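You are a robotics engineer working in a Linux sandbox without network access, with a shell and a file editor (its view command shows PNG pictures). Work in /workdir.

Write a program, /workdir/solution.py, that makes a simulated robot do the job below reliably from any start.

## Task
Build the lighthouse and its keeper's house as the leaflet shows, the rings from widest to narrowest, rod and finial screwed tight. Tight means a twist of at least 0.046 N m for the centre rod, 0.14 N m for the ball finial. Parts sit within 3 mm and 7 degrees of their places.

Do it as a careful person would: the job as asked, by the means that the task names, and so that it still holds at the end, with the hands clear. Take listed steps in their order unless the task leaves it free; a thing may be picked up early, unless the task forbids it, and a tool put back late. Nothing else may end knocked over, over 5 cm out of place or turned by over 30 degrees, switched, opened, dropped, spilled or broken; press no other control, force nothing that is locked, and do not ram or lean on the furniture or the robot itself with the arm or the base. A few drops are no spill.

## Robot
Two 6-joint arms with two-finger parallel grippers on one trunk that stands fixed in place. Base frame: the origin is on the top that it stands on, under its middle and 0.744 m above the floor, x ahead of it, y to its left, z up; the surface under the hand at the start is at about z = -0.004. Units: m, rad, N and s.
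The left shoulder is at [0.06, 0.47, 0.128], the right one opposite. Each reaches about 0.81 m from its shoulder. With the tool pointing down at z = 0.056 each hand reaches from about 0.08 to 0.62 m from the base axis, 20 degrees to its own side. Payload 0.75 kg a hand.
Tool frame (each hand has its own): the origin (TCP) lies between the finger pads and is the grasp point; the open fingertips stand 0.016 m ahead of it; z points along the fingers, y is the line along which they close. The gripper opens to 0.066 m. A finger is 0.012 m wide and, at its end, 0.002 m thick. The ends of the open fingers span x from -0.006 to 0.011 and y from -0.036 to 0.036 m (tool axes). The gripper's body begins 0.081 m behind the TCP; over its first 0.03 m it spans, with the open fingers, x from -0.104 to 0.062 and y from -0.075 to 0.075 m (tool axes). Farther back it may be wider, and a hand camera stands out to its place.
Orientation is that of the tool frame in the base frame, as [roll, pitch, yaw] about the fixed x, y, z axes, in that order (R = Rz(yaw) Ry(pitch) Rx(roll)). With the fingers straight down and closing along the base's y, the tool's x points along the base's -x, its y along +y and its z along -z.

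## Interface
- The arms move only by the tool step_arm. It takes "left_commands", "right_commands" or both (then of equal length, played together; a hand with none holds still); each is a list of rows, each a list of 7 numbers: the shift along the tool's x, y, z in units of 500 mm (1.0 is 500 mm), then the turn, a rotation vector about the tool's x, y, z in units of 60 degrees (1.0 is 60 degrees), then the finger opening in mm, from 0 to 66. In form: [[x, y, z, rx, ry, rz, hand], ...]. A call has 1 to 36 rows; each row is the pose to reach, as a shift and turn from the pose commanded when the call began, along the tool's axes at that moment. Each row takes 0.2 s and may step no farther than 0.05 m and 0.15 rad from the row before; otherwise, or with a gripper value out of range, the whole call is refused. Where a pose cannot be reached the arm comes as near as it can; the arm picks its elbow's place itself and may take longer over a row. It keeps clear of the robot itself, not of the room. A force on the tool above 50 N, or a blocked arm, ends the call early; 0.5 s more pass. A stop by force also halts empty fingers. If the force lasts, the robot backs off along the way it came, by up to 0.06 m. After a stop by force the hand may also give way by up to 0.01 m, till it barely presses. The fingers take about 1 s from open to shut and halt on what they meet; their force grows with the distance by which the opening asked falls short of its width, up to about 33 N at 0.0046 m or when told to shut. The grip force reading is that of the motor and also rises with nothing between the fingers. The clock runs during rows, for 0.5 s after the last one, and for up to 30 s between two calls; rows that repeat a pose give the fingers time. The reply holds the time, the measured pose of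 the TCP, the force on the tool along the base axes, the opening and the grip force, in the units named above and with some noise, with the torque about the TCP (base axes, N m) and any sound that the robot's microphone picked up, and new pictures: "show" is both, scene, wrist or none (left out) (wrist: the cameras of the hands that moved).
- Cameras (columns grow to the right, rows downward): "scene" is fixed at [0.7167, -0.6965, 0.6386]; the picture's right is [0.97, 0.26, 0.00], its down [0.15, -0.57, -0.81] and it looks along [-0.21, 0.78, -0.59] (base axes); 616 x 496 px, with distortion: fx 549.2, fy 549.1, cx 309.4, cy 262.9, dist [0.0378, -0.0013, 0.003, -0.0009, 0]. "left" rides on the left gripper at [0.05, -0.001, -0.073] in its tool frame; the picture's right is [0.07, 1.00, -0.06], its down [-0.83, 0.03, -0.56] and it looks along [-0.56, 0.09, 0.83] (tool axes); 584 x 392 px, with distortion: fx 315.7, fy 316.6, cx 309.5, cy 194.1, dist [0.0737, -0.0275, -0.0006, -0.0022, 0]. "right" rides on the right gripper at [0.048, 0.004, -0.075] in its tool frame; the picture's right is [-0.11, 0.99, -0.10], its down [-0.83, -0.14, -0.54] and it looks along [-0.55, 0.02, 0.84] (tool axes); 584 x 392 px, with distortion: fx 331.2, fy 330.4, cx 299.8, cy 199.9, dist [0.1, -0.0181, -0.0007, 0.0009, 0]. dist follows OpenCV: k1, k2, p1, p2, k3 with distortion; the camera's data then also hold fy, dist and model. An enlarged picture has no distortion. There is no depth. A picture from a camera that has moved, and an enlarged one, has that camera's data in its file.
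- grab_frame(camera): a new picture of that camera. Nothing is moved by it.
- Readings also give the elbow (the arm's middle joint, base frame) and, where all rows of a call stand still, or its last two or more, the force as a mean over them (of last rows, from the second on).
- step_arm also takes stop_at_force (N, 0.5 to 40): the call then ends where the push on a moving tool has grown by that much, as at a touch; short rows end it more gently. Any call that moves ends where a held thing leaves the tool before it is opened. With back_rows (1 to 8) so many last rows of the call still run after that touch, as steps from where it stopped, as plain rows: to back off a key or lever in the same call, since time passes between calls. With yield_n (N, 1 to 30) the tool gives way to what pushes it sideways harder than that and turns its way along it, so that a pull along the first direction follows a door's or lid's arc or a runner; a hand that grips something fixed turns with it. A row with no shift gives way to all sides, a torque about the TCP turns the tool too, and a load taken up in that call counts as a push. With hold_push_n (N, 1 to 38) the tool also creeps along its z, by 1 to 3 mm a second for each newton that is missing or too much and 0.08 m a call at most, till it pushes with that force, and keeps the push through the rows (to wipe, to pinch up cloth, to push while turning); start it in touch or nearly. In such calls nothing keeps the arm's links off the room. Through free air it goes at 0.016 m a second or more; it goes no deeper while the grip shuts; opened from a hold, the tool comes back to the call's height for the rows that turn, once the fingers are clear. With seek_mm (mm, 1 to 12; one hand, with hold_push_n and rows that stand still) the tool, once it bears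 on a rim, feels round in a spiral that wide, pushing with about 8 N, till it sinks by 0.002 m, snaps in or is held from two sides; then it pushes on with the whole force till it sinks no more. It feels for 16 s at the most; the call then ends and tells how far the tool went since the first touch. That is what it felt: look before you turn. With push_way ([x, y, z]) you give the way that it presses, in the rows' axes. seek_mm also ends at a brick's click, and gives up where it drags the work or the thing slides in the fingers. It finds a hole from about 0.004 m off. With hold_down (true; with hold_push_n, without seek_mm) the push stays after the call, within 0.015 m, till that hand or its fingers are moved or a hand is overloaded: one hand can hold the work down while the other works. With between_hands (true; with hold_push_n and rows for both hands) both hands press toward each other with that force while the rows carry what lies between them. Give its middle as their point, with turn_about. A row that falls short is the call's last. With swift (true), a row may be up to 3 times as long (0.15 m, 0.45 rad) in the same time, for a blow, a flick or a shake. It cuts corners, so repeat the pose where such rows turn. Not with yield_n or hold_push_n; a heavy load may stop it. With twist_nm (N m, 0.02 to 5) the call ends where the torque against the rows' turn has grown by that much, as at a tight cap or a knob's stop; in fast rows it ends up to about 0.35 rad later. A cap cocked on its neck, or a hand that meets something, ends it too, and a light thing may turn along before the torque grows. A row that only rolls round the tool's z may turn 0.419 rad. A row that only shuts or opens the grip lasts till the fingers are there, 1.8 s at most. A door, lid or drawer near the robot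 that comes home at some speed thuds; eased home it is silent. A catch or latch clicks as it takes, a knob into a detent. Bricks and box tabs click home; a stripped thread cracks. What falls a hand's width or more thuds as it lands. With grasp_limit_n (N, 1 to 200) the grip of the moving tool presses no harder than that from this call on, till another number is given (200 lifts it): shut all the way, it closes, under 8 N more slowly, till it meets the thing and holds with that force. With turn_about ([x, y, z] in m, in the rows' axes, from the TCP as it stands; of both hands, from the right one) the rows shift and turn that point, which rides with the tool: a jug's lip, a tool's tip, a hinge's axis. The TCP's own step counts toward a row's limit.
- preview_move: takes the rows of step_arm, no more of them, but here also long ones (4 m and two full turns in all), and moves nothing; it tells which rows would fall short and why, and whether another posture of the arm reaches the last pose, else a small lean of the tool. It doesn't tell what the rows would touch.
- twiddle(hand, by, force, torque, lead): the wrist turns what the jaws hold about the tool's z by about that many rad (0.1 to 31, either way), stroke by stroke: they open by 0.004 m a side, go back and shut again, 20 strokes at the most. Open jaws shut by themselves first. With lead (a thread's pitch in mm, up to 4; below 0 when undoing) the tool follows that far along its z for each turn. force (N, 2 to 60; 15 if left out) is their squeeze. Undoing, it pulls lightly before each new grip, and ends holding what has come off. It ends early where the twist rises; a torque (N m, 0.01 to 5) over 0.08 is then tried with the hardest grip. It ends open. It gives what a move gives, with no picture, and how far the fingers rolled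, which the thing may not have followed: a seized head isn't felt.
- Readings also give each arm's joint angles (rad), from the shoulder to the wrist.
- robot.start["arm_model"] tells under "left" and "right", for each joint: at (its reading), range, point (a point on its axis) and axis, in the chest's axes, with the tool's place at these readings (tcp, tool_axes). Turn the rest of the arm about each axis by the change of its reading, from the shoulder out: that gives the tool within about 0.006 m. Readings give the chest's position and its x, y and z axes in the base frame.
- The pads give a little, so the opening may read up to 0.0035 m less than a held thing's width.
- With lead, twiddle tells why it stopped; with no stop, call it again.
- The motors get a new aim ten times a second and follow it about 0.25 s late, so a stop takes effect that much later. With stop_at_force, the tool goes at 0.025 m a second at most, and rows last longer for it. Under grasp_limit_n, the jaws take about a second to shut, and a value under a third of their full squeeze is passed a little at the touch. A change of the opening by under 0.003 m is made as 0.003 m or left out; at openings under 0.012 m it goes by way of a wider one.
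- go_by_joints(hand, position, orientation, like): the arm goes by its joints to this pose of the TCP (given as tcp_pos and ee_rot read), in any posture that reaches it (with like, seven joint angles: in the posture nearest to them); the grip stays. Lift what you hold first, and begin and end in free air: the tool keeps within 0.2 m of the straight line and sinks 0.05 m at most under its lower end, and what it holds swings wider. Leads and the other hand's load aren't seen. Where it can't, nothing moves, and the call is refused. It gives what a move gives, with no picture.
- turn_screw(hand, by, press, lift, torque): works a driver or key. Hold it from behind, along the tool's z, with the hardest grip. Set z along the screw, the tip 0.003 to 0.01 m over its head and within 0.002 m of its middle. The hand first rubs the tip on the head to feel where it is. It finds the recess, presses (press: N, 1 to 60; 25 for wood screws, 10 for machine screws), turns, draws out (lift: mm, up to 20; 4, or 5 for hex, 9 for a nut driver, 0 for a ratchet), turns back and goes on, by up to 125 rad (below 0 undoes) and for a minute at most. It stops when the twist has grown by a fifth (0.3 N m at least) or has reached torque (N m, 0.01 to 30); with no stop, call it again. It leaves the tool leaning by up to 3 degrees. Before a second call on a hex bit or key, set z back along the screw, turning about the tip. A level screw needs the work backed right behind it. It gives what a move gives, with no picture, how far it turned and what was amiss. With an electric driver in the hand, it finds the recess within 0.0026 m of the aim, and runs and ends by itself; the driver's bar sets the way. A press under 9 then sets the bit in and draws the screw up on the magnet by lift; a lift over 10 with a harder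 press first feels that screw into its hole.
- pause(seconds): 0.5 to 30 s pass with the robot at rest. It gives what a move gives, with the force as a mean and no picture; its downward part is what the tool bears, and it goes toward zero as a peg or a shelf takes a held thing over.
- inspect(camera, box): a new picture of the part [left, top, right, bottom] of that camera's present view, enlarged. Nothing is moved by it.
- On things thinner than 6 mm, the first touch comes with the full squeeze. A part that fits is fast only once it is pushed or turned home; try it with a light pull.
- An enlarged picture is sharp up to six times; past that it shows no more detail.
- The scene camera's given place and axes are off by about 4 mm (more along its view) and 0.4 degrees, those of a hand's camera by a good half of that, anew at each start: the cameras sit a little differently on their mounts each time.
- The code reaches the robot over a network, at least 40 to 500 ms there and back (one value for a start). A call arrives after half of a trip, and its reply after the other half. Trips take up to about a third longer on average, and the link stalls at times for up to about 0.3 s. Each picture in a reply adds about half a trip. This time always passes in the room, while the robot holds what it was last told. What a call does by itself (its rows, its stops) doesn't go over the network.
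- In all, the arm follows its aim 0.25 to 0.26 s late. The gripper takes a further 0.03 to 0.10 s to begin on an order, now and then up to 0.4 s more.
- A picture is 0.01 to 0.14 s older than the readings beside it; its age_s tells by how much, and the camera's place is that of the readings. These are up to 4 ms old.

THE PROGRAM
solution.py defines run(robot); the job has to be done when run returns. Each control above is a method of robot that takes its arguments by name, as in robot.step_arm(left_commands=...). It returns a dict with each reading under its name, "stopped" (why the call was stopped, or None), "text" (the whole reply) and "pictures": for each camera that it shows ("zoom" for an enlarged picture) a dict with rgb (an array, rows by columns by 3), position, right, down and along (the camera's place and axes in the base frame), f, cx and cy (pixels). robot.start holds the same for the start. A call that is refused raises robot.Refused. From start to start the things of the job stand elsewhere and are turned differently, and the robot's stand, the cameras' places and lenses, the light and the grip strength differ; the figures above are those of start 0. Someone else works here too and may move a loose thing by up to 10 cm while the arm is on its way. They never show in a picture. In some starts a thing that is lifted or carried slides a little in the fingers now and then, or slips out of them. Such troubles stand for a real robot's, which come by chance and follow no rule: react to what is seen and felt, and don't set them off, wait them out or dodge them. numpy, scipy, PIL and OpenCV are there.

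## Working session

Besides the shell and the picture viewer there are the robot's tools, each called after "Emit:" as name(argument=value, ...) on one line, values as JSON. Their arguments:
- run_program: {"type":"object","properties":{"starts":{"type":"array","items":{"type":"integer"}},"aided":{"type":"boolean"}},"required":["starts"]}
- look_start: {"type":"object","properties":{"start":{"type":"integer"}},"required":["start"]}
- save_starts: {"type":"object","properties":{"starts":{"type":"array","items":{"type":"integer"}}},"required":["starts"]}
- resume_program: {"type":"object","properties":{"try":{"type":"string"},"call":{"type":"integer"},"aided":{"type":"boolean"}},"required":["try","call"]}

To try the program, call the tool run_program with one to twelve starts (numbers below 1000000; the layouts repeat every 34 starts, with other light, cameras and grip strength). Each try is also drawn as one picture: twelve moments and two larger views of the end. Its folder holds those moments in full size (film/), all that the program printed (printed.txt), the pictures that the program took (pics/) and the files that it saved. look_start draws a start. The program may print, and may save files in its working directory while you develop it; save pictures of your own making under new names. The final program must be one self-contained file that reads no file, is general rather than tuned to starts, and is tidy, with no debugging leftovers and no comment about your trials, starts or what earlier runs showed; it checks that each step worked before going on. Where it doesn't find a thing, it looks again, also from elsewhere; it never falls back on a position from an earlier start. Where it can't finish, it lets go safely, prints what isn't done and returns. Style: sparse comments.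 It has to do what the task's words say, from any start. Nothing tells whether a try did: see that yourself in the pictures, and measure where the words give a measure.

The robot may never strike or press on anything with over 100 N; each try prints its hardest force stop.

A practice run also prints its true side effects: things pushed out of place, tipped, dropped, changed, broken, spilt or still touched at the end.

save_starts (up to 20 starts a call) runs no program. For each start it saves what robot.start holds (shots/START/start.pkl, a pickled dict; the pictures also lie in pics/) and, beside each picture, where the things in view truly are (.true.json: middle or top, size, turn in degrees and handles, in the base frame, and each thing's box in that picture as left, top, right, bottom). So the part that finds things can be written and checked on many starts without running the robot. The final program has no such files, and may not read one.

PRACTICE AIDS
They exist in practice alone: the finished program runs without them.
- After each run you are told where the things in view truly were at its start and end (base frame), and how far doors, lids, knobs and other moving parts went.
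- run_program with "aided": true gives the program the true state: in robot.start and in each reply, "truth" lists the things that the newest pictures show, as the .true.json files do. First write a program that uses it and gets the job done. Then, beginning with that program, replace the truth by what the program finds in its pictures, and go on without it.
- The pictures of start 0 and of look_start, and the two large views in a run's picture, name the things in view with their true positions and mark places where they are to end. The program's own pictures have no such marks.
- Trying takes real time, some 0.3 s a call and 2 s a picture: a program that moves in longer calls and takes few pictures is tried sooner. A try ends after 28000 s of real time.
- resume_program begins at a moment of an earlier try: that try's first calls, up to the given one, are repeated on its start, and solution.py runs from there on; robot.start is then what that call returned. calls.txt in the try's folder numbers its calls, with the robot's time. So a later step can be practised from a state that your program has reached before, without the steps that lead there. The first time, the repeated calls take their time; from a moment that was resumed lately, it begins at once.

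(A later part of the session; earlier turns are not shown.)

```bash
cd /workdir; cat src/a_geom.py src/b_shape.py src/c_kit.py src/d_belief.py
```

```text
import copy
import itertools
from functools import cached_property, lru_cache
from types import SimpleNamespace

import cv2
import numpy as np
from scipy.linalg import block_diag
from scipy.spatial import ConvexHull
from scipy.spatial.transform import Rotation

MM = 0.001
DEG = np.pi / 180
EX, EY, EZ = np.eye(3)


def unit(v):
    v = np.asarray(v, float)
    return v / np.maximum(np.linalg.norm(v, axis=-1, keepdims=True), 1e-12)


def norm(v):
    return float(np.linalg.norm(v))


def wrap(a):
    return (a + np.pi) % (2 * np.pi) - np.pi


def rot(v):
    return cv2.Rodrigues(np.asarray(v, float))[0]


def rotvec(R):
    return Rotation.from_matrix(R).as_rotvec()


def rz(a):
    c, s = np.cos(a), np.sin(a)
    return np.array([[c, -s, 0], [s, c, 0], [0, 0, 1.0]])


def ry(a):
    c, s = np.cos(a), np.sin(a)
    return np.array([[c, 0, s], [0, 1.0, 0], [-s, 0, c]])


def pose(p=(0, 0, 0), R=np.eye(3)):
    T = np.eye(4)
    T[:3, :3], T[:3, 3] = R, p
    return T


def inv(T):
    return pose(-T[:3, :3].T @ T[:3, 3], T[:3, :3].T)


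def apply(T, P):
    return np.asarray(P) @ T[:3, :3].T + T[:3, 3]


def shifted(T, d):
    return pose(T[:3, 3] + d, T[:3, :3])


def nudged(T, d):
    """Shift by d[:3] and turn by d[3:] about the pose's own origin, in outer axes."""
    return pose(T[:3, 3] + d[:3], rot(d[3:6]) @ T[:3, :3])


def gap(A, B):
    """The nudge that takes A to B."""
    return np.r_[B[:3, 3] - A[:3, 3], rotvec(B[:3, :3] @ A[:3, :3].T)]


def cross(a, b):
    a, b = np.asarray(a), np.asarray(b)
    return a[..., [1, 2, 0]] * b[..., [2, 0, 1]] - a[..., [2, 0, 1]] * b[..., [1, 2, 0]]


def carried(r):
    """Maps the nudge of a pose to that of a point which rides on it, r away."""
    J = np.eye(6)
    J[:3, 3:] = cross(r, np.eye(3))
    return J


def swing(a, b):
    """The least rotation that takes direction a to direction b."""
    c = cross(a, b)
    if norm(c) < 1e-9:
        return np.eye(3) if a @ b > 0 else rot(unit(cross(a, [0.3, 0.5, 0.8])) * np.pi)
    return rot(unit(c) * np.arctan2(norm(c), a @ b))


def angle(a, b):
    return float(np.arctan2(norm(cross(a, b)), a @ b))


def yaw_of(T):
    return float(np.arctan2(T[1, 0], T[0, 0]))


def hand_axes(heading, lean):
    """Fingers down, then leant so that they point towards the heading."""
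    return rz(heading) @ ry(np.pi - lean)


class Chain:
    """Kinematics of one arm: waist, shoulder, elbow and a ball wrist."""
    JOINTS = [0, 1, 3, 4, 5, 6]

    def __init__(self, model, chest):
        at, points = np.array(model['at'])[self.JOINTS], np.array(model['point'])[self.JOINTS] + chest
        side = np.sign(model['axis'][0][2])
        self.sign = np.array([side, 1, 1, side, 1, side])
        self.low, self.high = np.array(model['range'])[self.JOINTS].T
        self.shoulder = points[1]
        upper = points[2] - points[1]
        self.lengths = np.array([norm(upper), norm(points[4] - points[2]),
                                 norm(np.array(model['tcp']) + chest - points[4])])
        out = upper[:2] @ [np.cos(side * at[0]), np.sin(side * at[0])]
        self.crank = np.arctan2(out, upper[2]) - at[1]

    def frames(self, q):
        """The tool's pose, and a point on each joint's axis and its direction."""
        a = q * self.sign
        R0 = rz(a[0])
        elbow = self.shoulder + R0 @ ry(a[1] + self.crank)[:, 2] * self.lengths[0]
        R2 = R0 @ ry(a[1] + a[2])
        wrist = elbow + R2[:, 2] * self.lengths[1]
        R3 = R2 @ rz(a[3])
        R = R3 @ ry(a[4]) @ rz(a[5])
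        points = np.array([self.shoulder, self.shoulder, elbow, wrist, wrist, wrist])
        axes = np.array([EZ, R0[:, 1], R0[:, 1], R2[:, 2], R3[:, 1], R[:, 2]]) * self.sign[:, None]
        return pose(wrist + R[:, 2] * self.lengths[2], R), points, axes

    def fk(self, q):
        return self.frames(q)[0]

    def jacobian(self, q):
        T, points, axes = self.frames(q)
        return np.vstack([cross(axes, T[:3, 3] - points).T, axes.T])

    def gravity(self, q):
        """Roughly the torque of the arm's own weight at each joint."""
        T, points, axes = self.frames(q)
        masses = ((0.8, (points[1] + points[2]) / 2, 2), (0.8, (points[2] + points[3]) / 2, 4),
                  (1.0, apply(T, [-0.01, 0, -0.12]), 6))
        return sum((cross(at - points, -9.81 * kg * EZ) * axes).sum(1) * (np.arange(6) < n) for kg, at, n in masses)

    def refine(self, q, T):
        for _ in range(2):
            J = self.jacobian(q)
            q = q + J.T @ np.linalg.solve(J @ J.T + 1e-4 * np.eye(6), gap(self.fk(q), T))
        return q

    def ik(self, T):
        """The postures with the elbow up: wrist bent down, and bent up."""
        upper, fore, hand = self.lengths
        w = T[:3, 3] - T[:3, 2] * hand - self.shoulder
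        cosine = (w @ w - upper ** 2 - fore ** 2) / (2 * upper * fore)
        if abs(cosine) > 0.998:
            return []
        bend = np.arccos(cosine)
        lift = np.arctan2(np.hypot(w[0], w[1]), w[2]) - np.arctan2(fore * np.sin(bend), upper + fore * cosine)
        waist = np.arctan2(w[1], w[0])
        W = (rz(waist) @ ry(lift + bend)).T @ T[:3, :3]
        a = np.array([waist, lift - self.crank, bend + self.crank, np.arctan2(W[1, 2], W[0, 2]),
                      np.arccos(np.clip(W[2, 2], -1, 1)), np.arctan2(W[2, 1], -W[2, 0])])
        return [self.sign * a, self.sign * np.r_[a[:3], wrap(a[3] + np.pi), -a[4], wrap(a[5] + np.pi)]]


class Shape:
    """The edges and convex blocks of a part, in mm of the kit's drawing, origin under its middle."""

    def __init__(self):
        self.rims, self.flanks, self.wires, self.lines, self.hulls = [], [], [], [], []
        self.clear = False

    def block(self, points):
        self.hulls.append(ConvexHull(np.array(points, float)))
        return self

    @cached_property
    def corners(self):
        return np.vstack([hull.points[hull.vertices] for hull in self.hulls])

    @cached_property
    def planes(self):
        faces = [np.unique(hull.equations.round(4), axis=0) for hull in self.hulls]
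        most = max(len(f) for f in faces)
        return np.array([np.resize(f, (most, 4)) for f in faces]).transpose(1, 0, 2)

    @cached_property
    def skin(self):
        """Points all over the surface."""
        spacing = max(6.0, np.median(np.ptp(self.corners, axis=0)) / 12)
        points = [self.corners] + [np.c_[r * np.cos(a), r * np.sin(a), z + 0 * a]
                                   for r, z, _ in self.wires for a in [np.arange(0, 2 * np.pi, 0.2)]]
        for hull in self.hulls:
            for a, b, c in hull.points[hull.simplices]:
                n = int(max(norm(b - a), norm(c - a), norm(c - b)) / spacing) + 1
                u, v = np.array(np.triu_indices(n + 1)) / n
                points.append(a + np.outer(u, b - a) + np.outer(1 - v, c - a))
        points = np.vstack(points)
        first = np.unique(np.floor(points / spacing), axis=0, return_index=True)[1]
        return points[np.sort(first)]

    def turned(self, profile, at=(0, 0), smooth=False):
        """A convex turned piece from (radius, height) pairs, bottom first."""
        p = np.array(profile, float)
        step = np.diff(np.vstack([[0, p[0, 1]], p, [0, p[-1, 1]]]), axis=0)
        normal = unit(np.c_[step[:, 1], -step[:, 0]])
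        self.rims += [(*at, *p[k], *normal[k], *normal[k + 1], smooth) for k in range(len(p))]
        self.flanks += [(*at, *p[k], *p[k + 1]) for k in range(len(p) - 1)]
        a = np.arange(16) * np.pi / 8
        return self.block([(at[0] + r * np.cos(t), at[1] + r * np.sin(t), z) for r, z in p for t in a])

    def peg(self, at, z, height=8.0, radius=2.8):
        return self.turned([(radius, z), (radius, z + height - 0.9), (radius - 0.9, z + height)], at, True)

    def circle(self, radius, z, facing):
        """A circle on a face that looks up (1) or down (-1), or seen from all sides (0)."""
        self.rims.append((0, 0, radius, z, 0, facing or 1, 0, facing or -1, False))
        return self

    def wire(self, radius, z, half):
        self.wires.append((radius, z, half))
        return self

    def bore(self, radius, top):
        return self.circle(radius, top, 1).circle(radius, 0, -1)

    def faceted(self, points, smooth=False):
        points = np.array(points, float)
        hull = ConvexHull(points)
        for k, corners in enumerate(hull.simplices):
            for m, other in enumerate(hull.neighbors[k]):
                a, b = hull.equations[k, :3], hull.equations[other, :3]
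                if other > k and a @ b < 0.99:
                    self.lines.append((*points[np.delete(corners, m)], a, b, smooth))
        return self.block(points)

    def patch(self, points, normal):
        points = np.array(points, float)
        self.lines += [(a, b, normal, normal, False) for a, b in zip(points, np.roll(points, 1, 0))]
        return self

    def edges(self, eye, spacing):
        """Points and tangents of the edges that face the eye, and whether each is an outline."""
        out = []
        for x, y, r, z, ar, az, br, bz, smooth in self.rims:
            n = int(np.clip(2 * np.pi * r / spacing, 10, 90))
            a = (np.arange(n) + 0.5) * 2 * np.pi / n
            radial = np.c_[np.cos(a), np.sin(a), np.zeros(n)]
            P = radial * r + (x, y, z)
            sight = unit(eye - P)
            across = (sight * radial).sum(1)
            first, second = across * ar + sight[:, 2] * az > 0, across * br + sight[:, 2] * bz > 0
            keep = (first ^ second) if smooth else (first | second)
            out.append((P[keep], cross(EZ, radial[keep]), (first ^ second)[keep]))
        for r, z, half in self.wires:
            n = int(np.clip(np.pi * r / spacing, 10, 60))
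            a = (np.arange(n) + 0.5) * 2 * np.pi / n
            P, t = np.c_[r * np.cos(a), r * np.sin(a), np.full(n, z)], np.c_[-np.sin(a), np.cos(a), np.zeros(n)]
            out += [(P + side * unit(cross(t, eye - P)), t, np.zeros(n, bool)) for side in (half, -half)]
        for x, y, r0, z0, r1, z1 in self.flanks:
            e = eye - (x, y, z0)
            c = (r0 + (r1 - r0) / (z1 - z0) * e[2]) / max(np.hypot(e[0], e[1]), 1e-6)
            if abs(c) < 1:
                for a in np.arctan2(e[1], e[0]) + np.arccos(c) * np.array([1, -1]):
                    radial = np.array([np.cos(a), np.sin(a), 0])
                    out.append(along(radial * r0 + (x, y, z0), radial * r1 + (x, y, z1), spacing, True))
        for A, B, a, b, smooth in self.lines:
            first, second = (eye - A) @ a > 0, (eye - A) @ b > 0
            if first != second or (first and not smooth):
                out.append(along(A, B, spacing, first != second))
        return [np.concatenate(part) for part in zip(*out)]

    def hides(self, eye, P, grow):
        """Which of the points lie behind this shape, seen from the eye."""
        normals = self.planes[..., :3]
        start = (normals @ eye + self.planes[..., 3] - grow)[..., None]
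        rate = normals @ (P - eye).T
        t = -start / np.where(np.abs(rate) < 1e-9, 1e-9, rate)
        enter, leave = np.where(rate < 0, t, 0).max(0), np.where(rate >= 0, t, 1).min(0)
        return (enter.clip(0) < leave.clip(None, 1)).any(0)

    def distance(self, P):
        return (self.planes[..., :3] @ P.T + self.planes[..., 3:]).max(0).min(0)


def along(A, B, spacing, outline):
    n = int(np.clip(round(norm(B - A) / spacing), 1, 80))
    return A + np.outer((np.arange(n) + 0.5) / n, B - A), np.tile(unit(B - A), (n, 1)), np.full(n, outline)


def box(x, y, z):
    return list(itertools.product(x, y, z))


KIT_SCALE = 0.9625 * MM
MAT, PITCH = 6.5 * MM, 1.0 * MM
ROCK_TOP, ROD_TOP, STUD = 17.8, 220.0, 11.7
STUD_AT, SPRUCE_AT, HOUSE_AT = (58.8, -1.7), (-85.9, 27.9), (-29.7, -13.3)
ROCK_RIM = np.array([(-108.5, 48.8), (-113.1, -21.0), (-84.0, -55.8), (-5.9, -65.6), (83.5, -57.4), (120.4, -20.5),
                     (114.4, 32.4), (63.8, 60.9), (-44.7, 62.7)])
RINGS = [f'ring {k + 1}' for k in range(7)]
# In the leaflet's order: each part, what it sits on, where, and how far what goes into it stands above that place.
SEATS = {'spruce': ('rock', (*SPRUCE_AT, ROCK_TOP), 8), 'house': ('rock', (*HOUSE_AT, ROCK_TOP), 8),
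         'roof': ('house', (0, 0, 32), 8), 'chimney': ('roof', (0, 0, 21), 8),
         'rod': ('rock', (*STUD_AT, ROCK_TOP), STUD),
         **{name: ('rod', (0, 0, z), ROD_TOP + STUD - z) for name, z in
            zip(RINGS + ['gallery', 'lens', 'glazing', 'cap', 'finial'], [*range(0, 169, 24), 178, 173.2, 203, 220])}}
SQUARE, PEGGED, SCREWED = ('house', 'roof'), ('spruce', 'house', 'roof', 'chimney'), ('rod', 'finial')
SMALL = ('chimney', 'finial')
SIDES = {'house': [EX, -EX, EY, -EY, EZ], 'roof': [EX, -EX, (0, 16, 17)], 'spruce': [(1, 0, 0.28)]}


def rock_margin(P):
    """How far inside the rock's rim each point lies, in the rock's axes."""
    inward = unit(np.roll(ROCK_RIM, -1, 0) - ROCK_RIM)[:, ::-1] * (-1, 1)
    return ((P[:, None, :2] - ROCK_RIM) * inward).sum(2).min(1)


def rock_shape():
    shape = Shape().faceted([(*p, z) for p in ROCK_RIM for z in (0.8, 16.2)]
                            + [(*p, 17.5) for p in ROCK_RIM - 1.2 * unit(ROCK_RIM)], smooth=True)
    for at in (SPRUCE_AT, np.add(HOUSE_AT, (14, 0)), np.add(HOUSE_AT, (-14, 0))):
        shape.peg(at, 17.5)
    return shape.peg(STUD_AT, 17.5, 11.5)


def house_shape():
    shape = Shape().faceted(box((-26, 26), (-21, 21), (0.3, 31.7)))
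    for side in (1, -1):
        shape.patch([(side * 26, y, z) for y, z in oblong(-5, 5, 11.8, 22.8)], side * EX)
        for opening in (oblong(-20, -12, 11.8, 22.8), oblong(-5.1, 5.1, 0.4, 21), oblong(12, 20, 11.8, 22.8)):
            shape.patch([(x, side * 21, z) for x, z in opening], side * EY)
        shape.peg((side * 14, 0), 31.7)
    return shape


def leaflet_shape():
    """An A3 card that leans back on a foot, in true mm; it faces along x."""
    up = np.array([-np.sin(31 * DEG), 0, np.cos(31 * DEG)])
    face = [y * EY + h * up for y, h in oblong(-209, 209, 0, 300)]
    return Shape().patch(face, cross(EY, up)).block(face + [p - 4 * EX for p in face])


def glazing_shape():
    shape = Shape().turned([(17.6, 0), (17.6, 30)]).circle(17.6, 2.7, 0).circle(17.6, 0, 0)
    shape.clear = True
    return shape


def oblong(left, right, low, high):
    return [(left, low), (right, low), (right, high), (left, high)]


@lru_cache(None)
def shape_of(name):
    if name in RINGS:
        less = 1.6 * RINGS.index(name)
        return Shape().turned([(29 - less, 0.3), (27.43 - less, 23.65)]).bore(6.46, 23.65)
    return {
        'rock': rock_shape,
        'house': house_shape,
        'glazing': glazing_shape,
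        'leaflet': leaflet_shape,
        'mat': lambda: Shape().patch([(x, y, 6.7) for x, y in oblong(-149, 149, -418, 418)], EZ)
        .block(box((-149, 149), (-418, 418), (0, 6.7))),
        'rests': lambda: Shape().block(box((41, 55), (-16, 16), (0, 15))).block(box((191, 205), (-16, 16), (0, 15))),
        'spruce': lambda: Shape().turned([(15.45, 0), (15.9, 10.4), (10.35, 23.8)], smooth=True)
        .turned([(12.9, 23.8), (6.1, 39.75)]).turned([(8.9, 39.75), (0.6, 60)]),
        'roof': lambda: Shape().faceted(box((-28, 28), (-25, 25), (0, 4.9)) + box((-28, 28), (-8, 8), (21,)))
        .peg((0, 0), 21),
        'chimney': lambda: Shape().turned([(7.37, 0), (7.37, 16.9)]).turned([(8.4, 16.9), (8.4, 21)])
        .circle(4.9, 21, 1),
        'rod': lambda: Shape().turned([(5.9, 0), (5.9, ROD_TOP - 1.7), (4.2, ROD_TOP)], smooth=True)
        .peg((0, 0), ROD_TOP, 11.3),
        'gallery': lambda: Shape().turned([(28, 0), (28, 5.2)]).turned([(12.9, 5.2), (12.9, 9.7)]).bore(6.46, 9.7)
        .wire(26.6, 17.3, 0.6).wire(26.6, 11.75, 0.6),
        'lens': lambda: Shape().turned([(9.85, 0), (11.36, 2.5), (11.36, 18.7), (9.85, 21)], smooth=True).bore(6.4, 21),
        'cap': lambda: Shape().turned([(22, 0), (22, 7.9), (10.5, 18)]).bore(6.5, 18),
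        'finial': lambda: Shape().turned([(10.1, 0), (11.4, 4.4), (11.4, 13.3), (9.5, 17.8), (5.5, 20.8), (1, 22)],
                                         smooth=True).circle(10.1, 0, -1).circle(3, 0, -1),
    }[name]()


@lru_cache(None)
def finger_shape(opening):
    """Both fingers in tool axes, in mm."""
    shape, w = Shape(), opening / 2
    for side in (1, -1):
        shape.faceted(box((6.3, -3.5), (side * w, side * (w + 1.9)), (16,))
                      + box((18.2, -26), (side * (w + 6.3), side * (w + 28.6)), (-45,)))
        shape.block(box((12, -19), (side * (w + 7), side * (w + 27)), (-68,))
                    + box((24, -25), (side * (w + 6), side * (w + 27)), (-42,))
                    + box((13, -15), (side * (w + 4), side * (w + 17)), (-18,)))
    shape.lines = [line for line in shape.lines if max(line[0][2], line[1][2]) > 0]
    return shape


PALM = (Shape().block(box((-20, 14), (-76, 76), (-66, -90)) + box((-34, 28), (-20, 20), (-90, -98)))
        .block(box((-36, 28), (-24, 24), (-90, -150)) + box((-22, 22), (-28, 28), (-220,)))
        .block([(x, y, z) for x, z in ((-103, -83), (-114, -113), (-68, -135), (-30, -128), (-30, -110))
                for y in (-24, 24)])
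        .block(box((25, 62), (-11, 11), (-66, -92))))
FOREARM = Shape().block(box((-28, 28), (-32, 32), (-25, 315)))
UPPER_ARM = Shape().block(box((-50, 35), (-45, 45), (60, 325)))
TRUNK = Shape().block(box((-80, 80), (-80, 80), (-128, 30)))


def spread(shift, turn):
    """Standard deviations of a pose, from mm and degrees (one figure or three)."""
    return np.r_[np.ones(3) * shift * MM, np.ones(3) * turn * DEG]


class Frame:
    """A pose in the room, or on a parent frame or arm."""

    def __init__(self, value, parent=None):
        self.value, self.parent, self.span = value, parent, None

    @property
    def T(self):
        return self.value if self.parent is None else self.parent.T @ self.value

    def move(self, d):
        self.value = nudged(self.value, d)

    def slopes(self, size):
        """How the pose depends on the filter's state."""
        J, R = np.zeros((6, size)), np.eye(3)
        if self.parent is not None:
            base = self.parent.T
            J, R = carried(self.T[:3, 3] - base[:3, 3]) @ self.parent.slopes(size), base[:3, :3]
        if self.span is not None:
            J[:, self.span] = block_diag(R, R)
        return J


class Scale:
    """Metres for each mm of the drawing."""

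    def __init__(self, value):
        self.value, self.span = value, None

    def move(self, d):
        self.value = self.value * np.exp(d[0])


class Thing(Frame):
    def __init__(self, name, shape, value, scale, parent=None):
        super().__init__(value, parent)
        self.name, self.shape, self.scale = name, shape, scale

    @property
    def root(self):
        """The loose thing that it is part of."""
        return self.parent.root if isinstance(self.parent, Thing) else self

    def at(self, T):
        return Thing(self.name, self.shape, T, Scale(self.scale.value))

    def local(self, P):
        return apply(inv(self.T), P) / self.scale.value

    def point(self, P):
        return apply(self.T, np.asarray(P, float) * self.scale.value)

    def place(self, x=0.0, y=0.0, z=0.0):
        """The pose of a spot on the thing."""
        return self.T @ pose(np.array([x, y, z]) * self.scale.value)

    def hides(self, eye, P, grow):
        return self.shape.hides(self.local(eye), self.local(P), grow)

    def distance(self, P):
        return self.shape.distance(self.local(P)) * self.scale.value


class Belief:
    """A Kalman filter over the poses of things and cameras, the arms' faults and the kit's size."""
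    FLOOR = np.r_[spread(0.1, 0.2), 0.003]

    def __init__(self):
        self.cov, self.nodes = np.zeros((0, 0)), []

    def doubt(self, node, sigma):
        """Enter a node, or forget what was known of it."""
        if node.span is None:
            node.span = slice(len(self.cov), len(self.cov) + len(sigma))
            self.cov = block_diag(self.cov, np.eye(len(sigma)))
            self.nodes.append(node)
        self.fade(node.span, 0.0, sigma)
        return node

    def fade(self, span, keep, sigma):
        self.cov[span, :] *= keep
        self.cov[:, span] *= keep
        self.cov[span, span] += np.diag(np.square(sigma)) * (1 - keep ** 2)

    def loosen(self, node, sigma):
        self.cov[node.span, node.span] += np.diag(np.square(sigma))

    def hang(self, frame, parent, sigma, T=None):
        """Let a frame ride on another parent from now on."""
        frame.value, frame.parent = inv(parent.T) @ (frame.T if T is None else T), parent
        self.doubt(frame, sigma)

    def slopes(self, thing, other):
        n = len(self.cov)
        A = np.zeros((7, n))
        A[:6] = thing.slopes(n) - carried(thing.T[:3, 3] - other.T[:3, 3]) @ other.slopes(n)
        if thing.scale.span is not None:
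            A[6, thing.scale.span] = 1
        return A

    def between(self, thing, other):
        """The covariance of a thing's pose and size as seen from another frame."""
        A = self.slopes(thing, other)
        return A @ self.cov @ A.T + np.diag(self.FLOOR ** 2)

    def learn(self, thing, camera, found, info):
        """Take in a fit: the pose and size that a camera found, and the information behind them."""
        A = self.slopes(thing, camera)
        shared = self.cov @ A.T
        S = A @ shared + np.diag(self.FLOOR ** 2)
        wanted, gain = inv(camera.T) @ found.T, shared @ np.linalg.inv(S)
        slack = np.zeros(7)
        for _ in range(3):
            rest = np.r_[gap(thing.T, camera.T @ wanted), np.log(found.scale.value / thing.scale.value)] - slack
            step = gain @ rest
            slack += rest - A @ step
            for node in self.nodes:
                node.move(step[node.span])
        self.cov -= shared @ np.linalg.solve(np.eye(7) + info @ S, info) @ shared.T
        self.cov = (self.cov + self.cov.T) / 2
```

```bash
cd /workdir; cat src/e_view.py src/e_zfind.py src/f_arm.py
```

```text
class Camera(Frame):
    def __init__(self, name, picture, value, parent=None):
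        super().__init__(value, parent)
        self.name, self.size = name, np.array(np.shape(picture['rgb'])[1::-1])
        self.f, self.centre, self.dist = picture['f'], (picture['cx'], picture['cy']), picture.get('dist', (0, 0))

    def pixels(self, P, T=None):
        """Where points lie in the plain, distorted picture."""
        X = apply(inv(self.T if T is None else T), P)
        xy = (X[:, :2] / np.maximum(X[:, 2:], 0.01)).clip(-1.3, 1.3)
        k1, k2 = self.dist[:2]
        r2 = (xy ** 2).sum(1, keepdims=True)
        return xy * (1 + k1 * r2 + k2 * r2 ** 2) * self.f + self.centre

    def sees(self, P, T=None, border=8):
        uv = self.pixels(P, T)
        return ((uv > border) & (uv < self.size - border)).all(1)

    def box_around(self, P, margin):
        uv = self.pixels(P).clip(0, self.size)
        half = self.size / 2 * np.clip(((np.ptp(uv, axis=0) + 2 * margin) / self.size).max(), 1 / 6, 1)
        middle = ((uv.min(0) + uv.max(0)) / 2).clip(half, self.size - half)
        return [int(round(v)) for v in (*(middle - half), *(middle + half))]


class View:
    """An undistorted picture with its camera's pose."""

    def __init__(self, picture, T):
        self.T = T
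        self.f, self.centre = picture['f'], np.array([picture['cx'], picture['cy']])
        self.rgb = np.asarray(picture['rgb'], np.uint8)
        self.size = np.array(self.rgb.shape[1::-1])
        self.fields = {}

    def project(self, P):
        X = apply(inv(self.T), P)
        return X[..., :2] / np.maximum(X[..., 2:], 1e-3) * self.f + self.centre

    def ray(self, uv):
        d = (np.asarray(uv, float) - self.centre) / self.f
        return np.concatenate([d, np.ones(d.shape[:-1] + (1,))], -1) @ self.T[:3, :3].T

    def on_level(self, uv, z):
        d = self.ray(uv)
        return self.T[:3, 3] + d * (z - self.T[2, 3]) / np.minimum(d[..., 2:], -1e-3)

    def inside(self, uv, border=0):
        return ((uv >= border) & (uv <= self.size - 1 - border)).all(-1)

    def pixels(self, uv):
        flat = np.asarray(uv, np.float32).reshape(len(uv), -1, 2)
        got = cv2.remap(self.rgb, flat[..., 0] - 0.5, flat[..., 1] - 0.5, cv2.INTER_LINEAR,
                        borderMode=cv2.BORDER_REPLICATE)
        return got.reshape(np.shape(uv)[:-1] + (3,)).astype(np.float32)

    def outline(self, thing, others=(), spacing=7.0):
        """The visible edge points of a thing (its own axes), their pixels and normals, and which are outline."""
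        eye, scale = self.T[:3, 3], thing.scale.value
        depth = max(np.linalg.norm(thing.point(thing.shape.corners) - eye, axis=1).min(), 0.06)
        P, t, rim = thing.shape.edges(thing.local(eye), spacing * depth / self.f / scale)
        X = thing.point(P)
        uv = self.project(X)
        d = self.project(thing.point(P + 0.05 * t)) - uv
        ahead = (X - eye) @ self.T[:3, 2]
        keep = self.inside(uv, 4) & (ahead > 0.02) & (np.linalg.norm(d, axis=1) * ahead > 0.01 * scale * self.f)
        if not thing.shape.clear:
            keep[keep] = ~thing.hides(eye, X[keep], -0.25)
        for other in others:
            if keep.any():
                keep[keep] = ~other.hides(eye, X[keep] + unit(eye - X[keep]) * 2.5 * MM, 0.7)
        return P[keep], uv[keep], unit(d[keep])[:, ::-1] * (1, -1), rim[keep]

    def in_front(self, thing, others, margin):
        """Those of the others that may hide some of the thing."""
        box_of = self.project(thing.point(thing.shape.corners))
        low, high = box_of.min(0) - margin, box_of.max(0) + margin
        spans = [(other, self.project(other.point(other.shape.corners))) for other in others]
        return [other for other, uv in spans if other.name != thing.name and not other.shape.clear
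                and (uv.max(0) > low).all() and (uv.min(0) < high).all()]

    def edge_hits(self, uv, normal, reach):
        """For each point the offsets of the best colour edges along its normal, and their worth."""
        steps = np.arange(-reach - 6, reach + 7)
        side = normal[:, ::-1] * (1, -1)
        line = uv[:, None] + steps[None, :, None] * normal[:, None]
        profile = sum(self.pixels(line + k * side[:, None]) for k in (-2, -1, 0, 1, 2)) / 5
        profile = np.sqrt(profile + 12) * 22
        slope = (2 * (profile[:, 3:-1] - profile[:, 1:-3]) + profile[:, 4:] - profile[:, :-4]) / 8
        g = np.linalg.norm(slope, axis=2)
        a, b, c = g[:, :-2], g[:, 1:-1], g[:, 2:]
        peak = np.where((b > a) & (b >= c) & self.inside(line[:, 3:-3], 2), b, 0)
        offset = steps[3:-3] + 0.5 * (a - c) / np.minimum(a - 2 * b + c, -1e-6)
        best = np.argsort(-peak, axis=1)[:, :5]
        strength = np.take_along_axis(peak, best, 1)
        offset, way = np.take_along_axis(offset, best, 1), unit(np.take_along_axis(slope[:, 1:-1], best[..., None], 1))
        # A sharpened picture has a weaker edge of the opposite sense on each side of a true one.
        halo = ((abs(offset[:, None] - offset[..., None]) < 4.5) & (way @ way.transpose(0, 2, 1) < -0.7)
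                & (strength[:, None] > 1.7 * strength[..., None])).any(2)
        worth = strength ** 3 / (strength ** 3 + 7.0 ** 3) * (strength / (strength[:, :1] + 1e-6)) ** 0.7
        return offset.clip(-reach - 4, reach + 4), worth * np.where(halo, 0.25, 1)

    def field(self, shrink):
        """Edge direction (as a doubled angle) and sureness at each pixel of the shrunken picture."""
        if shrink not in self.fields:
            small = cv2.resize(self.rgb, None, fx=1 / shrink, fy=1 / shrink, interpolation=cv2.INTER_AREA)
            small = cv2.GaussianBlur(np.sqrt(small.astype(np.float32) + 12) * 22, (0, 0), 0.6)
            gx, gy = (cv2.Sobel(small, cv2.CV_32F, k, 1 - k, scale=1 / 8) for k in (1, 0))
            xx, xy, yy = (gx * gx).sum(2), (gx * gy).sum(2), (gy * gy).sum(2)
            self.fields[shrink] = cv2.GaussianBlur(np.dstack([xx - yy, 2 * xy]) / (xx + yy + 50)[..., None],
                                                   (0, 0), 0.7)
        return self.fields[shrink]

    def match(self, uv, normal, reach, shrink):
        """How well an outline fits at each shift within reach, as a map with no shift in its middle."""
        field, n = self.field(shrink), int(np.ceil(reach / shrink))
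        cell = np.floor(uv / shrink).astype(int)
        low, high = cell.min(0), cell.max(0)
        pattern = np.zeros((*(high - low + 1)[::-1], 2), np.float32)
        doubled = np.c_[normal[:, 0] ** 2 - normal[:, 1] ** 2, 2 * normal[:, 0] * normal[:, 1]]
        np.add.at(pattern, tuple((cell - low).T[::-1]), doubled / len(uv))
        shift = np.float32([[1, 0, n - low[0]], [0, 1, n - low[1]]])
        window = cv2.warpAffine(field, shift, tuple(int(v) for v in high - low + 1 + 2 * n), flags=cv2.INTER_NEAREST)
        return cv2.matchTemplate(window, pattern, cv2.TM_CCORR)

    def best_shifts(self, uv, normal, reach, count):
        shrink = 2 if reach < 40 else 3
        score = self.match(uv, normal, reach, shrink)
        n = len(score) // 2
        grid = np.arange(-n, n + 1) / n
        score = score * (1 - 0.15 * (grid[:, None] ** 2 + grid ** 2))
        return [(cell - n) * shrink for cell, _ in peaks(score, 3, count)]


def joined(views):
    """One view made of several from the same place."""
    f = views[0].f
    low = np.min([-view.centre * f / view.f for view in views], axis=0)
    size = np.max([(view.size - view.centre) * f / view.f for view in views], axis=0) - low
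    total = np.zeros((int(size[1]), int(size[0]), 4), np.float32)
    for view in views:
        k = f / view.f
        ramps = [np.minimum(np.arange(n), np.arange(n)[::-1]).clip(0, 12) for n in view.size]
        weight = np.outer(ramps[1], ramps[0]).astype(np.float32)[..., None]
        shift = (0.5 - view.centre) * k - low - 0.5
        total += cv2.warpAffine(np.dstack([view.rgb * weight, weight]), np.c_[k * np.eye(2), shift], total.shape[1::-1])
    rgb = total[..., :3] / np.maximum(total[..., 3:], 1e-3)
    return View(dict(rgb=rgb.round(), f=f, cx=-low[0], cy=-low[1]), views[0].T)


def peaks(score, apart, count):
    """The highest local maxima as ((column, row), value)."""
    rows, columns = np.nonzero(score >= cv2.dilate(score, np.ones((2 * apart + 1,) * 2, np.uint8)))
    order = np.argsort(-score[rows, columns])[:count]
    return [(np.array([columns[k], rows[k]]), float(score[rows[k], columns[k]])) for k in order]


def camera_pose(picture):
    axes = np.column_stack([picture['right'], picture['down'], picture['along']])
    return pose(picture['position'], Rotation.from_matrix(axes).as_matrix())


class Fit:
    """A copy of a thing, moved till its edges lie on those of a picture; S is the covariance of its prior."""

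    def __init__(self, view, thing, S, others, reaches, shift=(0, 0)):
        self.thing, self.prior, weights = thing.at(thing.T), thing.T, np.linalg.inv(S)
        self.share = self.count = self.surprise = 0.0
        middle = thing.point(thing.shape.corners.mean(0))
        slopes = np.vstack([self.slopes(view, np.array([middle]), n[None]) for n in np.eye(2)])
        offset = S @ slopes.T @ np.linalg.solve(slopes @ S @ slopes.T + np.eye(2), shift)
        self.put(thing, offset)
        for reach in reaches:
            P, uv, normal, rim = view.outline(self.thing, others)
            if len(P) < 8:
                return
            hits, worth = view.edge_hits(uv, normal, reach)
            outward = np.sign(((uv - view.project(self.thing.point(P * (0, 0, 0.5) + (0, 0, 0.5 * P[:, 2].mean()))))
                               * normal).sum(1)) * rim
            for blur in np.geomspace(reach / 2, max(reach / 6, 0.9), 4):
                X = self.thing.point(P)
                pixel = (X - view.T[:3, 3]) @ view.T[:3, 2] / view.f
                miss = hits - ((view.project(X) - uv) * normal).sum(1)[:, None]
                like = worth * np.exp(-0.5 * (miss / blur) ** 2)
                total = like.sum(1)
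                weight = total / (total + 0.15) / (0.2 + 0.6 * blur ** 2 + (0.15 * MM / pixel) ** 2)
                weight *= min(1, 80 / len(P))
                J = np.c_[self.slopes(view, X, normal), outward * (0.25 + 0.1 * MM / pixel)]
                H, b = J.T @ (J * weight[:, None]), J.T @ (weight * (like * miss).sum(1) / (total + 1e-9))
                swell = H[:7, 7] / (H[7, 7] + 1)
                self.info = H[:7, :7] - np.outer(swell, H[:7, 7])
                offset = offset + np.linalg.solve(self.info + weights, b[:7] - swell * b[7] - weights @ offset)
                self.put(thing, offset)
        near = worth * (np.abs(miss) < 1.2 + 0.2 * MM / pixel[:, None])
        glare = ~rim & (view.pixels(uv).min(1) > 215)
        self.share, self.count = float(np.average(np.minimum(1, 1.5 * near.max(1)), weights=1 - 0.7 * glare)), len(P)
        self.surprise = float(offset @ weights @ offset)

    @property
    def merit(self):
        return self.share - 0.008 * self.surprise

    def put(self, thing, offset):
        self.thing.value = nudged(thing.T, offset)
        self.thing.scale.value = thing.scale.value * np.exp(offset[6])

    def slopes(self, view, X, normal):
        """How far each point moves along its normal in the picture, by the thing's nudge and growth."""
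        pixel = (X - view.T[:3, 3]) @ view.T[:3, 2] / view.f
        slope = np.c_[normal, -(normal * (view.project(X) - view.centre)).sum(1) / view.f] / pixel[:, None]
        slope, arm = slope @ view.T[:3, :3].T, X - self.thing.T[:3, 3]
        turn, axis = cross(arm, slope), self.thing.T[:3, 2] * (not self.thing.shape.lines)
        return np.c_[slope, turn - np.outer(turn @ axis, axis), (slope * arm).sum(1)]


def track(view, thing, S, others):
    """The best fit of a thing near where it is expected."""
    corners = thing.point(thing.shape.corners)
    middle = corners.mean(0)
    across = view.T[:3, :2].T @ carried(middle - thing.T[:3, 3])[:3]
    pixels = view.f / norm(middle - view.T[:3, 3])
    reach = min(3.5 * np.sqrt(np.linalg.eigvalsh(across @ S[:6, :6] @ across.T)[-1]) * pixels, 200)
    others = view.in_front(thing, others, reach)
    warp = 2 * np.sqrt(np.trace(S[3:, 3:])) * np.linalg.norm(corners - middle, axis=1).max() * pixels
    reaches = (16, 9, 5, 4) if warp > 12 else (9, 5, 4)
    fits = [Fit(view, thing, S, others, reaches)]
    _, uv, normal, _ = view.outline(thing, others, 5.0)
    if reach > 6 and len(uv) >= 8:
        fits += [Fit(view, thing, S, others, reaches, shift) for shift in view.best_shifts(uv, normal, reach, 2)]
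    return max(fits, key=lambda fit: fit.merit)


TINTS = {'mat': 'teal', 'rock': 'grey', 'spruce': 'green', 'house': 'white', 'roof': 'red', 'chimney': 'red',
         'rod': 'gold', 'gallery': 'dark', 'lens': 'gold', 'glazing': 'wire', 'cap': 'dark', 'finial': 'gold',
         **{name: ('red', 'white')[k % 2] for k, name in enumerate(RINGS)}}


class Chart:
    """A view redrawn as a map of the table, with a layer for each of the kit's colours."""
    STEP, CORNER, SIZE = 2.5 * MM, np.array([0.05, -0.75]), (340, 600)

    def __init__(self, view, level, screens, wanted):
        cells = np.indices(self.SIZE).transpose(1, 2, 0) * self.STEP + self.CORNER
        cells = np.dstack([cells, np.full(self.SIZE, level)])
        uv = view.project(cells).clip(-9, 9999).astype(np.float32)
        free = np.ones(view.rgb.shape[:2], np.float32)
        for thing in screens:
            for hull in thing.shape.hulls:
                X = thing.point(hull.points)
                if ((X - view.T[:3, 3]) @ view.T[:3, 2] > 0.01).all():
                    cv2.fillConvexPoly(free, cv2.convexHull(view.project(X).astype(np.int32)), 0)
        self.seen = cv2.remap(free, uv, None, cv2.INTER_NEAREST) * wanted(cells.reshape(-1, 3)).reshape(self.SIZE)
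        r, g, b = cv2.split(cv2.GaussianBlur(view.rgb.astype(np.float32), (0, 0), 0.7))
        most, least = np.maximum(np.maximum(r, g), b) + 20, np.minimum(np.minimum(r, g), b) + 20
        usual = (cv2.remap(most, uv, None, cv2.INTER_NEAREST) * self.seen).sum() / (self.seen.sum() + 1) + 1
        pixels = view.f * self.STEP / (1.3 * (view.T[2, 3] - level))
        thin = np.ones((2 * int(0.7 * pixels) + 3,) * 2, np.uint8)
        layers = {'red': (3 * (r - np.maximum(g, b) - np.maximum(g - b, 0) / 2) / most).clip(0.3, 1.3),
                  'gold': (3 * (np.minimum(r, g) - b) / most).clip(0.6, 2),
                  'green': (4 * (g - np.maximum(r, b)) / most).clip(0, 1),
                  'teal': (3 * (np.minimum(g, b) - r) / most).clip(-0.3, 0.7),
                  'grey': (5 * least / most).clip(3.6, 4.6), 'white': (1.5 * least / usual + 1.5 * least / most).clip(1.9, 3.3),
                  'dark': np.log(usual / most).clip(0, 1.3),
                  'wire': (6 * cv2.morphologyEx(np.log(most), cv2.MORPH_BLACKHAT, thin)).clip(0, 4)}
        self.layers = {tint: cv2.remap(cv2.blur(layer, (int(pixels) + 1,) * 2), uv, None, cv2.INTER_LINEAR) * self.seen
                       for tint, layer in layers.items()}

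    def contrast(self, tint, footprint):
        """At each cell, by how much a footprint laid there has more of a colour than its surroundings."""
        cells = footprint[:, ::-1] / self.STEP
        half = np.ceil(abs(cells).max(0)).astype(int) + 8
        inner = np.zeros(2 * half[::-1] + 1, np.float32)
        cv2.fillConvexPoly(inner, cv2.convexHull((cells + half).round().astype(np.int32)), 1)
        away = cv2.distanceTransform((inner == 0).astype(np.uint8), cv2.DIST_L2, 3)
        means, shares = [], []
        for kernel in (inner, ((away > 2) & (away < 7)).astype(np.float32)):
            total, share = (cv2.filter2D(layer, -1, kernel / kernel.sum(), borderType=cv2.BORDER_CONSTANT)
                            for layer in (self.layers[tint], self.seen))
            means.append(total / np.maximum(share, 0.05))
            shares.append(share)
        return (means[0] - means[1]) * np.minimum(1, 1.3 * shares[0]) * (shares[0] > 0.4) * (shares[1] > 0.2)

    def blobs(self, tint, footprints, count):
        """The likeliest spots as (position, contrast for each footprint)."""
        scores = np.array([self.contrast(tint, footprint) for footprint in footprints])
        return [(cell[::-1] * self.STEP + self.CORNER, scores[:, cell[1], cell[0]])
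                for cell, value in peaks(scores.max(0), 7, count) if value > 0.1]


def teal_only(view):
    """The view with the mat in pure teal and all else in red."""
    r, g, b = cv2.split(cv2.GaussianBlur(view.rgb.astype(np.float32), (0, 0), 0.8))
    teal = (np.minimum(g, b) - r) / (g + 20)
    mat = np.percentile(teal, 92)
    grey = (128 + 2500 * (teal - min(0.3 * mat, mat - 0.07))).clip(0, 255)
    return View(dict(rgb=np.dstack([255 - grey, grey, grey]), f=view.f, cx=view.centre[0], cy=view.centre[1]), view.T)


def stud_seen(view, rod):
    """How plainly there are edges, but no brass, where the rod's stud should be; this tells its ends apart."""
    P, uv, normal, _ = view.outline(rod, spacing=3.0)
    stud = P[:, 2] > ROD_TOP + 3
    heights = np.add.outer([0, ROD_TOP], np.arange(5, 10))
    r, g, b = view.pixels(view.project(rod.point(heights[..., None] * EZ))).mean(1).T
    foot, head = (np.minimum(r, g) - b) / (g + 20)
    return float(view.edge_hits(uv[stud], normal[stud], 1)[1].max(1).mean()) if stud.any() and head < 0.6 * foot else 0


def ways_to_lie(name, upset):
    """Poses in which a part may rest over the origin: as laid out, or upset."""
    shape = shape_of(name)
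    if name == 'mat':
        turns = [rz(a) for a in np.arange(-30, 31, 2) * DEG]
    elif name == 'rod':
        turns = [rz(a) @ ry(90 * DEG) for a in np.arange(0, 360, 3) * DEG]
    elif name == 'rock':
        turns = [rz(a) for a in np.arange(0, 360, 6) * DEG]
    else:
        downs = [-EZ] if not upset else SIDES.get(name, [EX, EZ])
        turns = [rz(a) @ swing(unit(down), -EZ) for down in downs
                 for a in np.arange(0, 1 if name not in SQUARE and abs(down[2]) == 1 else 360, 15) * DEG]
    middle = (shape.corners.min(0) + shape.corners.max(0)) / 2
    lift = 10 if name == 'rod' and not upset else 0
    return [pose(KIT_SCALE * np.r_[-(R @ middle)[:2], lift - (shape.corners @ R[2]).min()], R) for R in turns]


class Setback(Exception):
    """A step did not work; it may on another attempt."""


class Arm:
    """One arm: where its readings put it, where it truly is, and how to move it finely.

    The joints stick, so each stays put till its aim has crossed a band; aims are set at the band's edge."""
    FAULTS = np.r_[spread(3, (0.3, 0.3, 0.1)), np.full(3, 3 * MM), 0.015, 0.02, 0.025, 0.05, 0.04, 0.05,
                   np.full(6, 0.012), 0, 0.002, 0.004, 0.012, 0.012, 0, np.full(6, 0.004)]
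    STIFFNESS = np.array([165.0, 210, 420, 60, 100, 20])
    USUAL = np.array([0.6, 0.3, 1.4, 0.0, 1.0, 0.0])

    def __init__(self, robot, side, belief):
        self.robot, self.side, self.belief = robot, side, belief
        start = robot.start
        self.chain = Chain(start['arm_model'][side], np.array(start['chest position']))
        self.real = copy.copy(self.chain)
        self.value, self.span = np.zeros(len(self.FAULTS)), None
        belief.doubt(self, self.FAULTS)
        self.q = np.array(start[side + '_joint angles'])[Chain.JOINTS]
        self.edges = np.zeros((2, 6))
        self.opening, self.limit = 66.0, 200.0
        self.held = self.stance = self.other = None
        self.take(start)
        self.halt()
        self.trunk = Thing('trunk', TRUNK, pose(self.chain.shoulder), Scale(MM))
        mount = inv(self.reading) @ camera_pose(start['pictures'][side])
        self.camera = belief.doubt(Camera(side, start['pictures'][side], mount, self), spread(2.5, 0.3))

    def take(self, reply):
        side, before = self.side, self.q
        self.reading = pose(reply[side + '_tcp_pos'], Rotation.from_euler('xyz', reply[side + '_ee_rot']).as_matrix())
        self.q = self.chain.refine(np.array(reply[side + '_joint angles'])[Chain.JOINTS], self.reading)
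        self.width, self.squeeze = reply[side + '_width'] / MM, reply[side + '_finger_force']
        self.force, self.torque = np.array(reply[side + '_contact_force']), np.array(reply[side + '_ft_torque'])
        moved = norm(self.q - before)
        keep = np.exp(-0.5 * (moved / 0.6) ** 2 - moved / 5)
        self.belief.fade(slice(self.span.stop - 6, self.span.stop), keep, self.FAULTS[-6:])
        self.value = np.r_[self.value[:-6], keep * self.value[-6:]]
        self.move(0)

    def halt(self):
        self.aim, self.commanded, self.adrift = self.q.copy(), self.reading, True

    def move(self, d):
        self.value = self.value + d
        self.real.lengths = self.chain.lengths + self.value[6:9]
        self.base = nudged(pose(self.chain.shoulder), self.value[:6]) @ pose(-self.chain.shoulder)
        self.T = self.true_pose(self.q)

    @property
    def empty(self):
        return self.width < 5 or self.squeeze < 2

    def causes(self, q):
        return np.hstack([np.eye(6), np.diag(q - self.USUAL), np.diag(self.chain.gravity(q)), np.eye(6)])

    def bent(self, q):
        return q + self.causes(q) @ self.value[9:]

    def true_pose(self, q):
        return self.base @ self.real.fk(self.bent(q))

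    def slopes(self, size):
        q = self.bent(self.q)
        T, points, _ = self.real.frames(q)
        J = np.zeros((6, size))
        links = np.vstack([unit([points[2] - points[1], points[3] - points[2], T[:3, 2]]).T, np.zeros((3, 3))])
        J[:, self.span] = np.hstack([carried(T[:3, 3] - points[0]), links, self.real.jacobian(q) @ self.causes(self.q)])
        return J

    def postures(self, T):
        """The readings at which the tool is truly at T."""
        found = []
        for true in self.real.ik(inv(self.base) @ T):
            q = 2 * true - self.bent(true)
            found.append(q + true - self.bent(q))
        return found

    def near(self, T, q=None):
        """The posture for T that follows on from q, or None."""
        q = self.q if q is None else q
        found = [q + wrap(p - q) for p in self.postures(T)]
        best = min(found, key=lambda p: norm(p - q), default=None)
        return best if best is not None and self.room(best) > 0 else None

    def room(self, q):
        """How far the posture is from the joints' ends and from a straight elbow."""
        return min(np.minimum(q - self.chain.low, self.chain.high - q).min() - 0.06,
                   0.7 * (q[2] - self.chain.crank - 0.14))

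    def strain(self, q):
        """How awkward a posture is: near a limit, with a straight wrist, or twisted."""
        return ((0.12 / (self.room(q) + 0.02)) ** 2 + (0.33 / (abs(q[4]) + 0.01)) ** 4
                + 0.08 * q[3] ** 2 + 0.02 * q[5] ** 2)

    def parts(self, q=None, opening=None):
        """Fingers, palm, forearm and upper arm, now or in another posture."""
        T, points, axes = self.real.frames(self.bent(self.q if q is None else q))
        opening = round(2 * (self.width if opening is None else opening)) / 2
        links = [pose(points[k], np.c_[cross(axes[1], z), axes[1], z])
                 for k in (2, 1) for z in [unit(points[k + 1] - points[k])]]
        return [Thing(f'{self.side} {name}', shape, self.base @ at, Scale(MM)) for name, shape, at in
                zip(('fingers', 'palm', 'forearm', 'upper arm'), (finger_shape(opening), PALM, FOREARM, UPPER_ARM),
                    (T, T, *links))]

    def between(self, a, b):
        """Postures from one to another, all joints turning evenly."""
        tips = [self.chain.fk(q)[:3, 3] for q in (a, (a + b) / 2, b)]
        n = int(max(abs(b - a).max() / 0.07, (norm(tips[1] - tips[0]) + norm(tips[2] - tips[1])) / 0.02)) + 2
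        return np.linspace(a, b, n + 1)[1:]

    def line(self, T, step=0.012):
        """Postures along the straight way to T, or None."""
        q, d = self.q, gap(self.T, T)
        n, path = int(max(norm(d[:3]) / step, norm(d[3:]) / (5 * step))) + 2, []
        for k in range(n):
            q = self.near(nudged(self.T, d * np.sin((k + 1) / n * np.pi / 2)), q)
            if q is None:
                return None
            path.append(q)
        return path

    def glide(self, T, step=0.012, learn=0.15):
        path = self.line(T, step)
        if path is None:
            raise Setback(f'the {self.side} arm does not reach so far')
        self.follow(path + path[-1:], learn)

    def grip(self, opening, limit=None):
        self.opening = opening
        options = {} if limit in (None, self.limit) else {'grasp_limit_n': limit}
        self.limit = limit or self.limit
        self.send([self.aim] * 2, **options)

    def lean_on(self, force):
        """The lead of the aims that presses straight down with so many newtons."""
        return -force * self.chain.jacobian(self.q)[2] / self.STIFFNESS

    def press(self, force):
        """Press down for a moment."""
        rest, push = self.aim, self.lean_on(force)
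        self.send([rest + share * push for share in (0.3, 0.6, 0.85, 1, 1, 1, 0.6, 0.2, 0)])

    def bear_down(self, force):
        """Press down till the next move."""
        rest, push = self.aim, self.lean_on(force)
        self.send([rest + share * push for share in (0.2, 0.4, 0.6, 0.8, 1)])

    def band(self, q):
        """The lead of the aim at which each joint begins to move down, and up."""
        load = self.chain.gravity(q)
        middle = load * (0, -0.003, -0.0019, 0, 0, 0)
        half = np.array([0.003, 0.006, 0.009, 0.004, 0.005, 0.004]) + abs(load) * (0, 0.00165, 0, 0, 0, 0)
        return np.array([middle - half, middle + half]) + self.edges

    def send(self, aims, **options):
        """Play joint aims as rows."""
        poses, last = [], self.aim
        for aim in aims:
            step = gap(self.chain.fk(last), self.chain.fk(aim))
            n = int(max(norm(step[:3]) / 0.045, norm(step[3:]) / 0.135, abs(aim - last).max() / 0.2)) + 1
            poses += [last + (aim - last) * (k + 1) / n for k in range(n)]
            last = aim
        for first in range(0, len(poses), 36):
            batch = poses[first:first + 36]
            moves = [inv(self.commanded) @ self.chain.fk(aim) for aim in batch]
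            rows = [[*map(float, np.r_[D[:3, 3] / 0.5, rotvec(D[:3, :3]) / (60 * DEG)]), float(self.opening)]
                    for D in moves]
            reply = self.robot.step_arm(**{self.side + '_commands': rows}, **options)
            self.aim, self.commanded = batch[-1], self.chain.fk(batch[-1])
            self.take(reply)
            self.other.take(reply)
            if reply['stopped']:
                self.other.halt()
            if reply['stopped'] or 'out of reach' in reply['text']:
                self.halt()
                raise Setback(f'the {self.side} arm was stopped on its way')

    def follow(self, path, learn=0.15):
        """Lead the joints through the postures of a path."""
        aims, last, lead = [], self.q, self.aim - self.q
        way = np.zeros(6)
        for q in path:
            moving = abs(q - last) > 0.0008
            turned = moving & (np.sign(q - last) != way)
            way = np.where(moving, np.sign(q - last), way)
            band = self.band(q)
            before, lead = lead, np.where(way > 0, band[1], np.where(way < 0, band[0], lead))
            if (abs(lead - before) * turned > 0.008).any():
                aims.append(last + lead)
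            aims.append(q + lead)
            last = np.where(moving, q, last)
        self.send(aims)
        short = learn * np.clip(path[-1] - self.q, -0.012, 0.012) * (not self.adrift)
        self.edges += short * np.array([np.where(way < 0, 1, 0.5), np.where(way > 0, 1, 0.5)]) * abs(way)
        self.edges = np.clip(self.edges, -0.025, 0.025)

    def jump(self, q):
        """Go to a posture by the robot's own joint move, which also pins down what is commanded."""
        T = self.chain.fk(q)
        reply = self.robot.go_by_joints(hand=self.side, position=T[:3, 3].tolist(), like=np.insert(q, 2, 0).tolist(),
                                        orientation=Rotation.from_matrix(T[:3, :3]).as_euler('xyz').tolist())
        self.aim, self.commanded, self.adrift = q.copy(), T, False
        self.take(reply)
```

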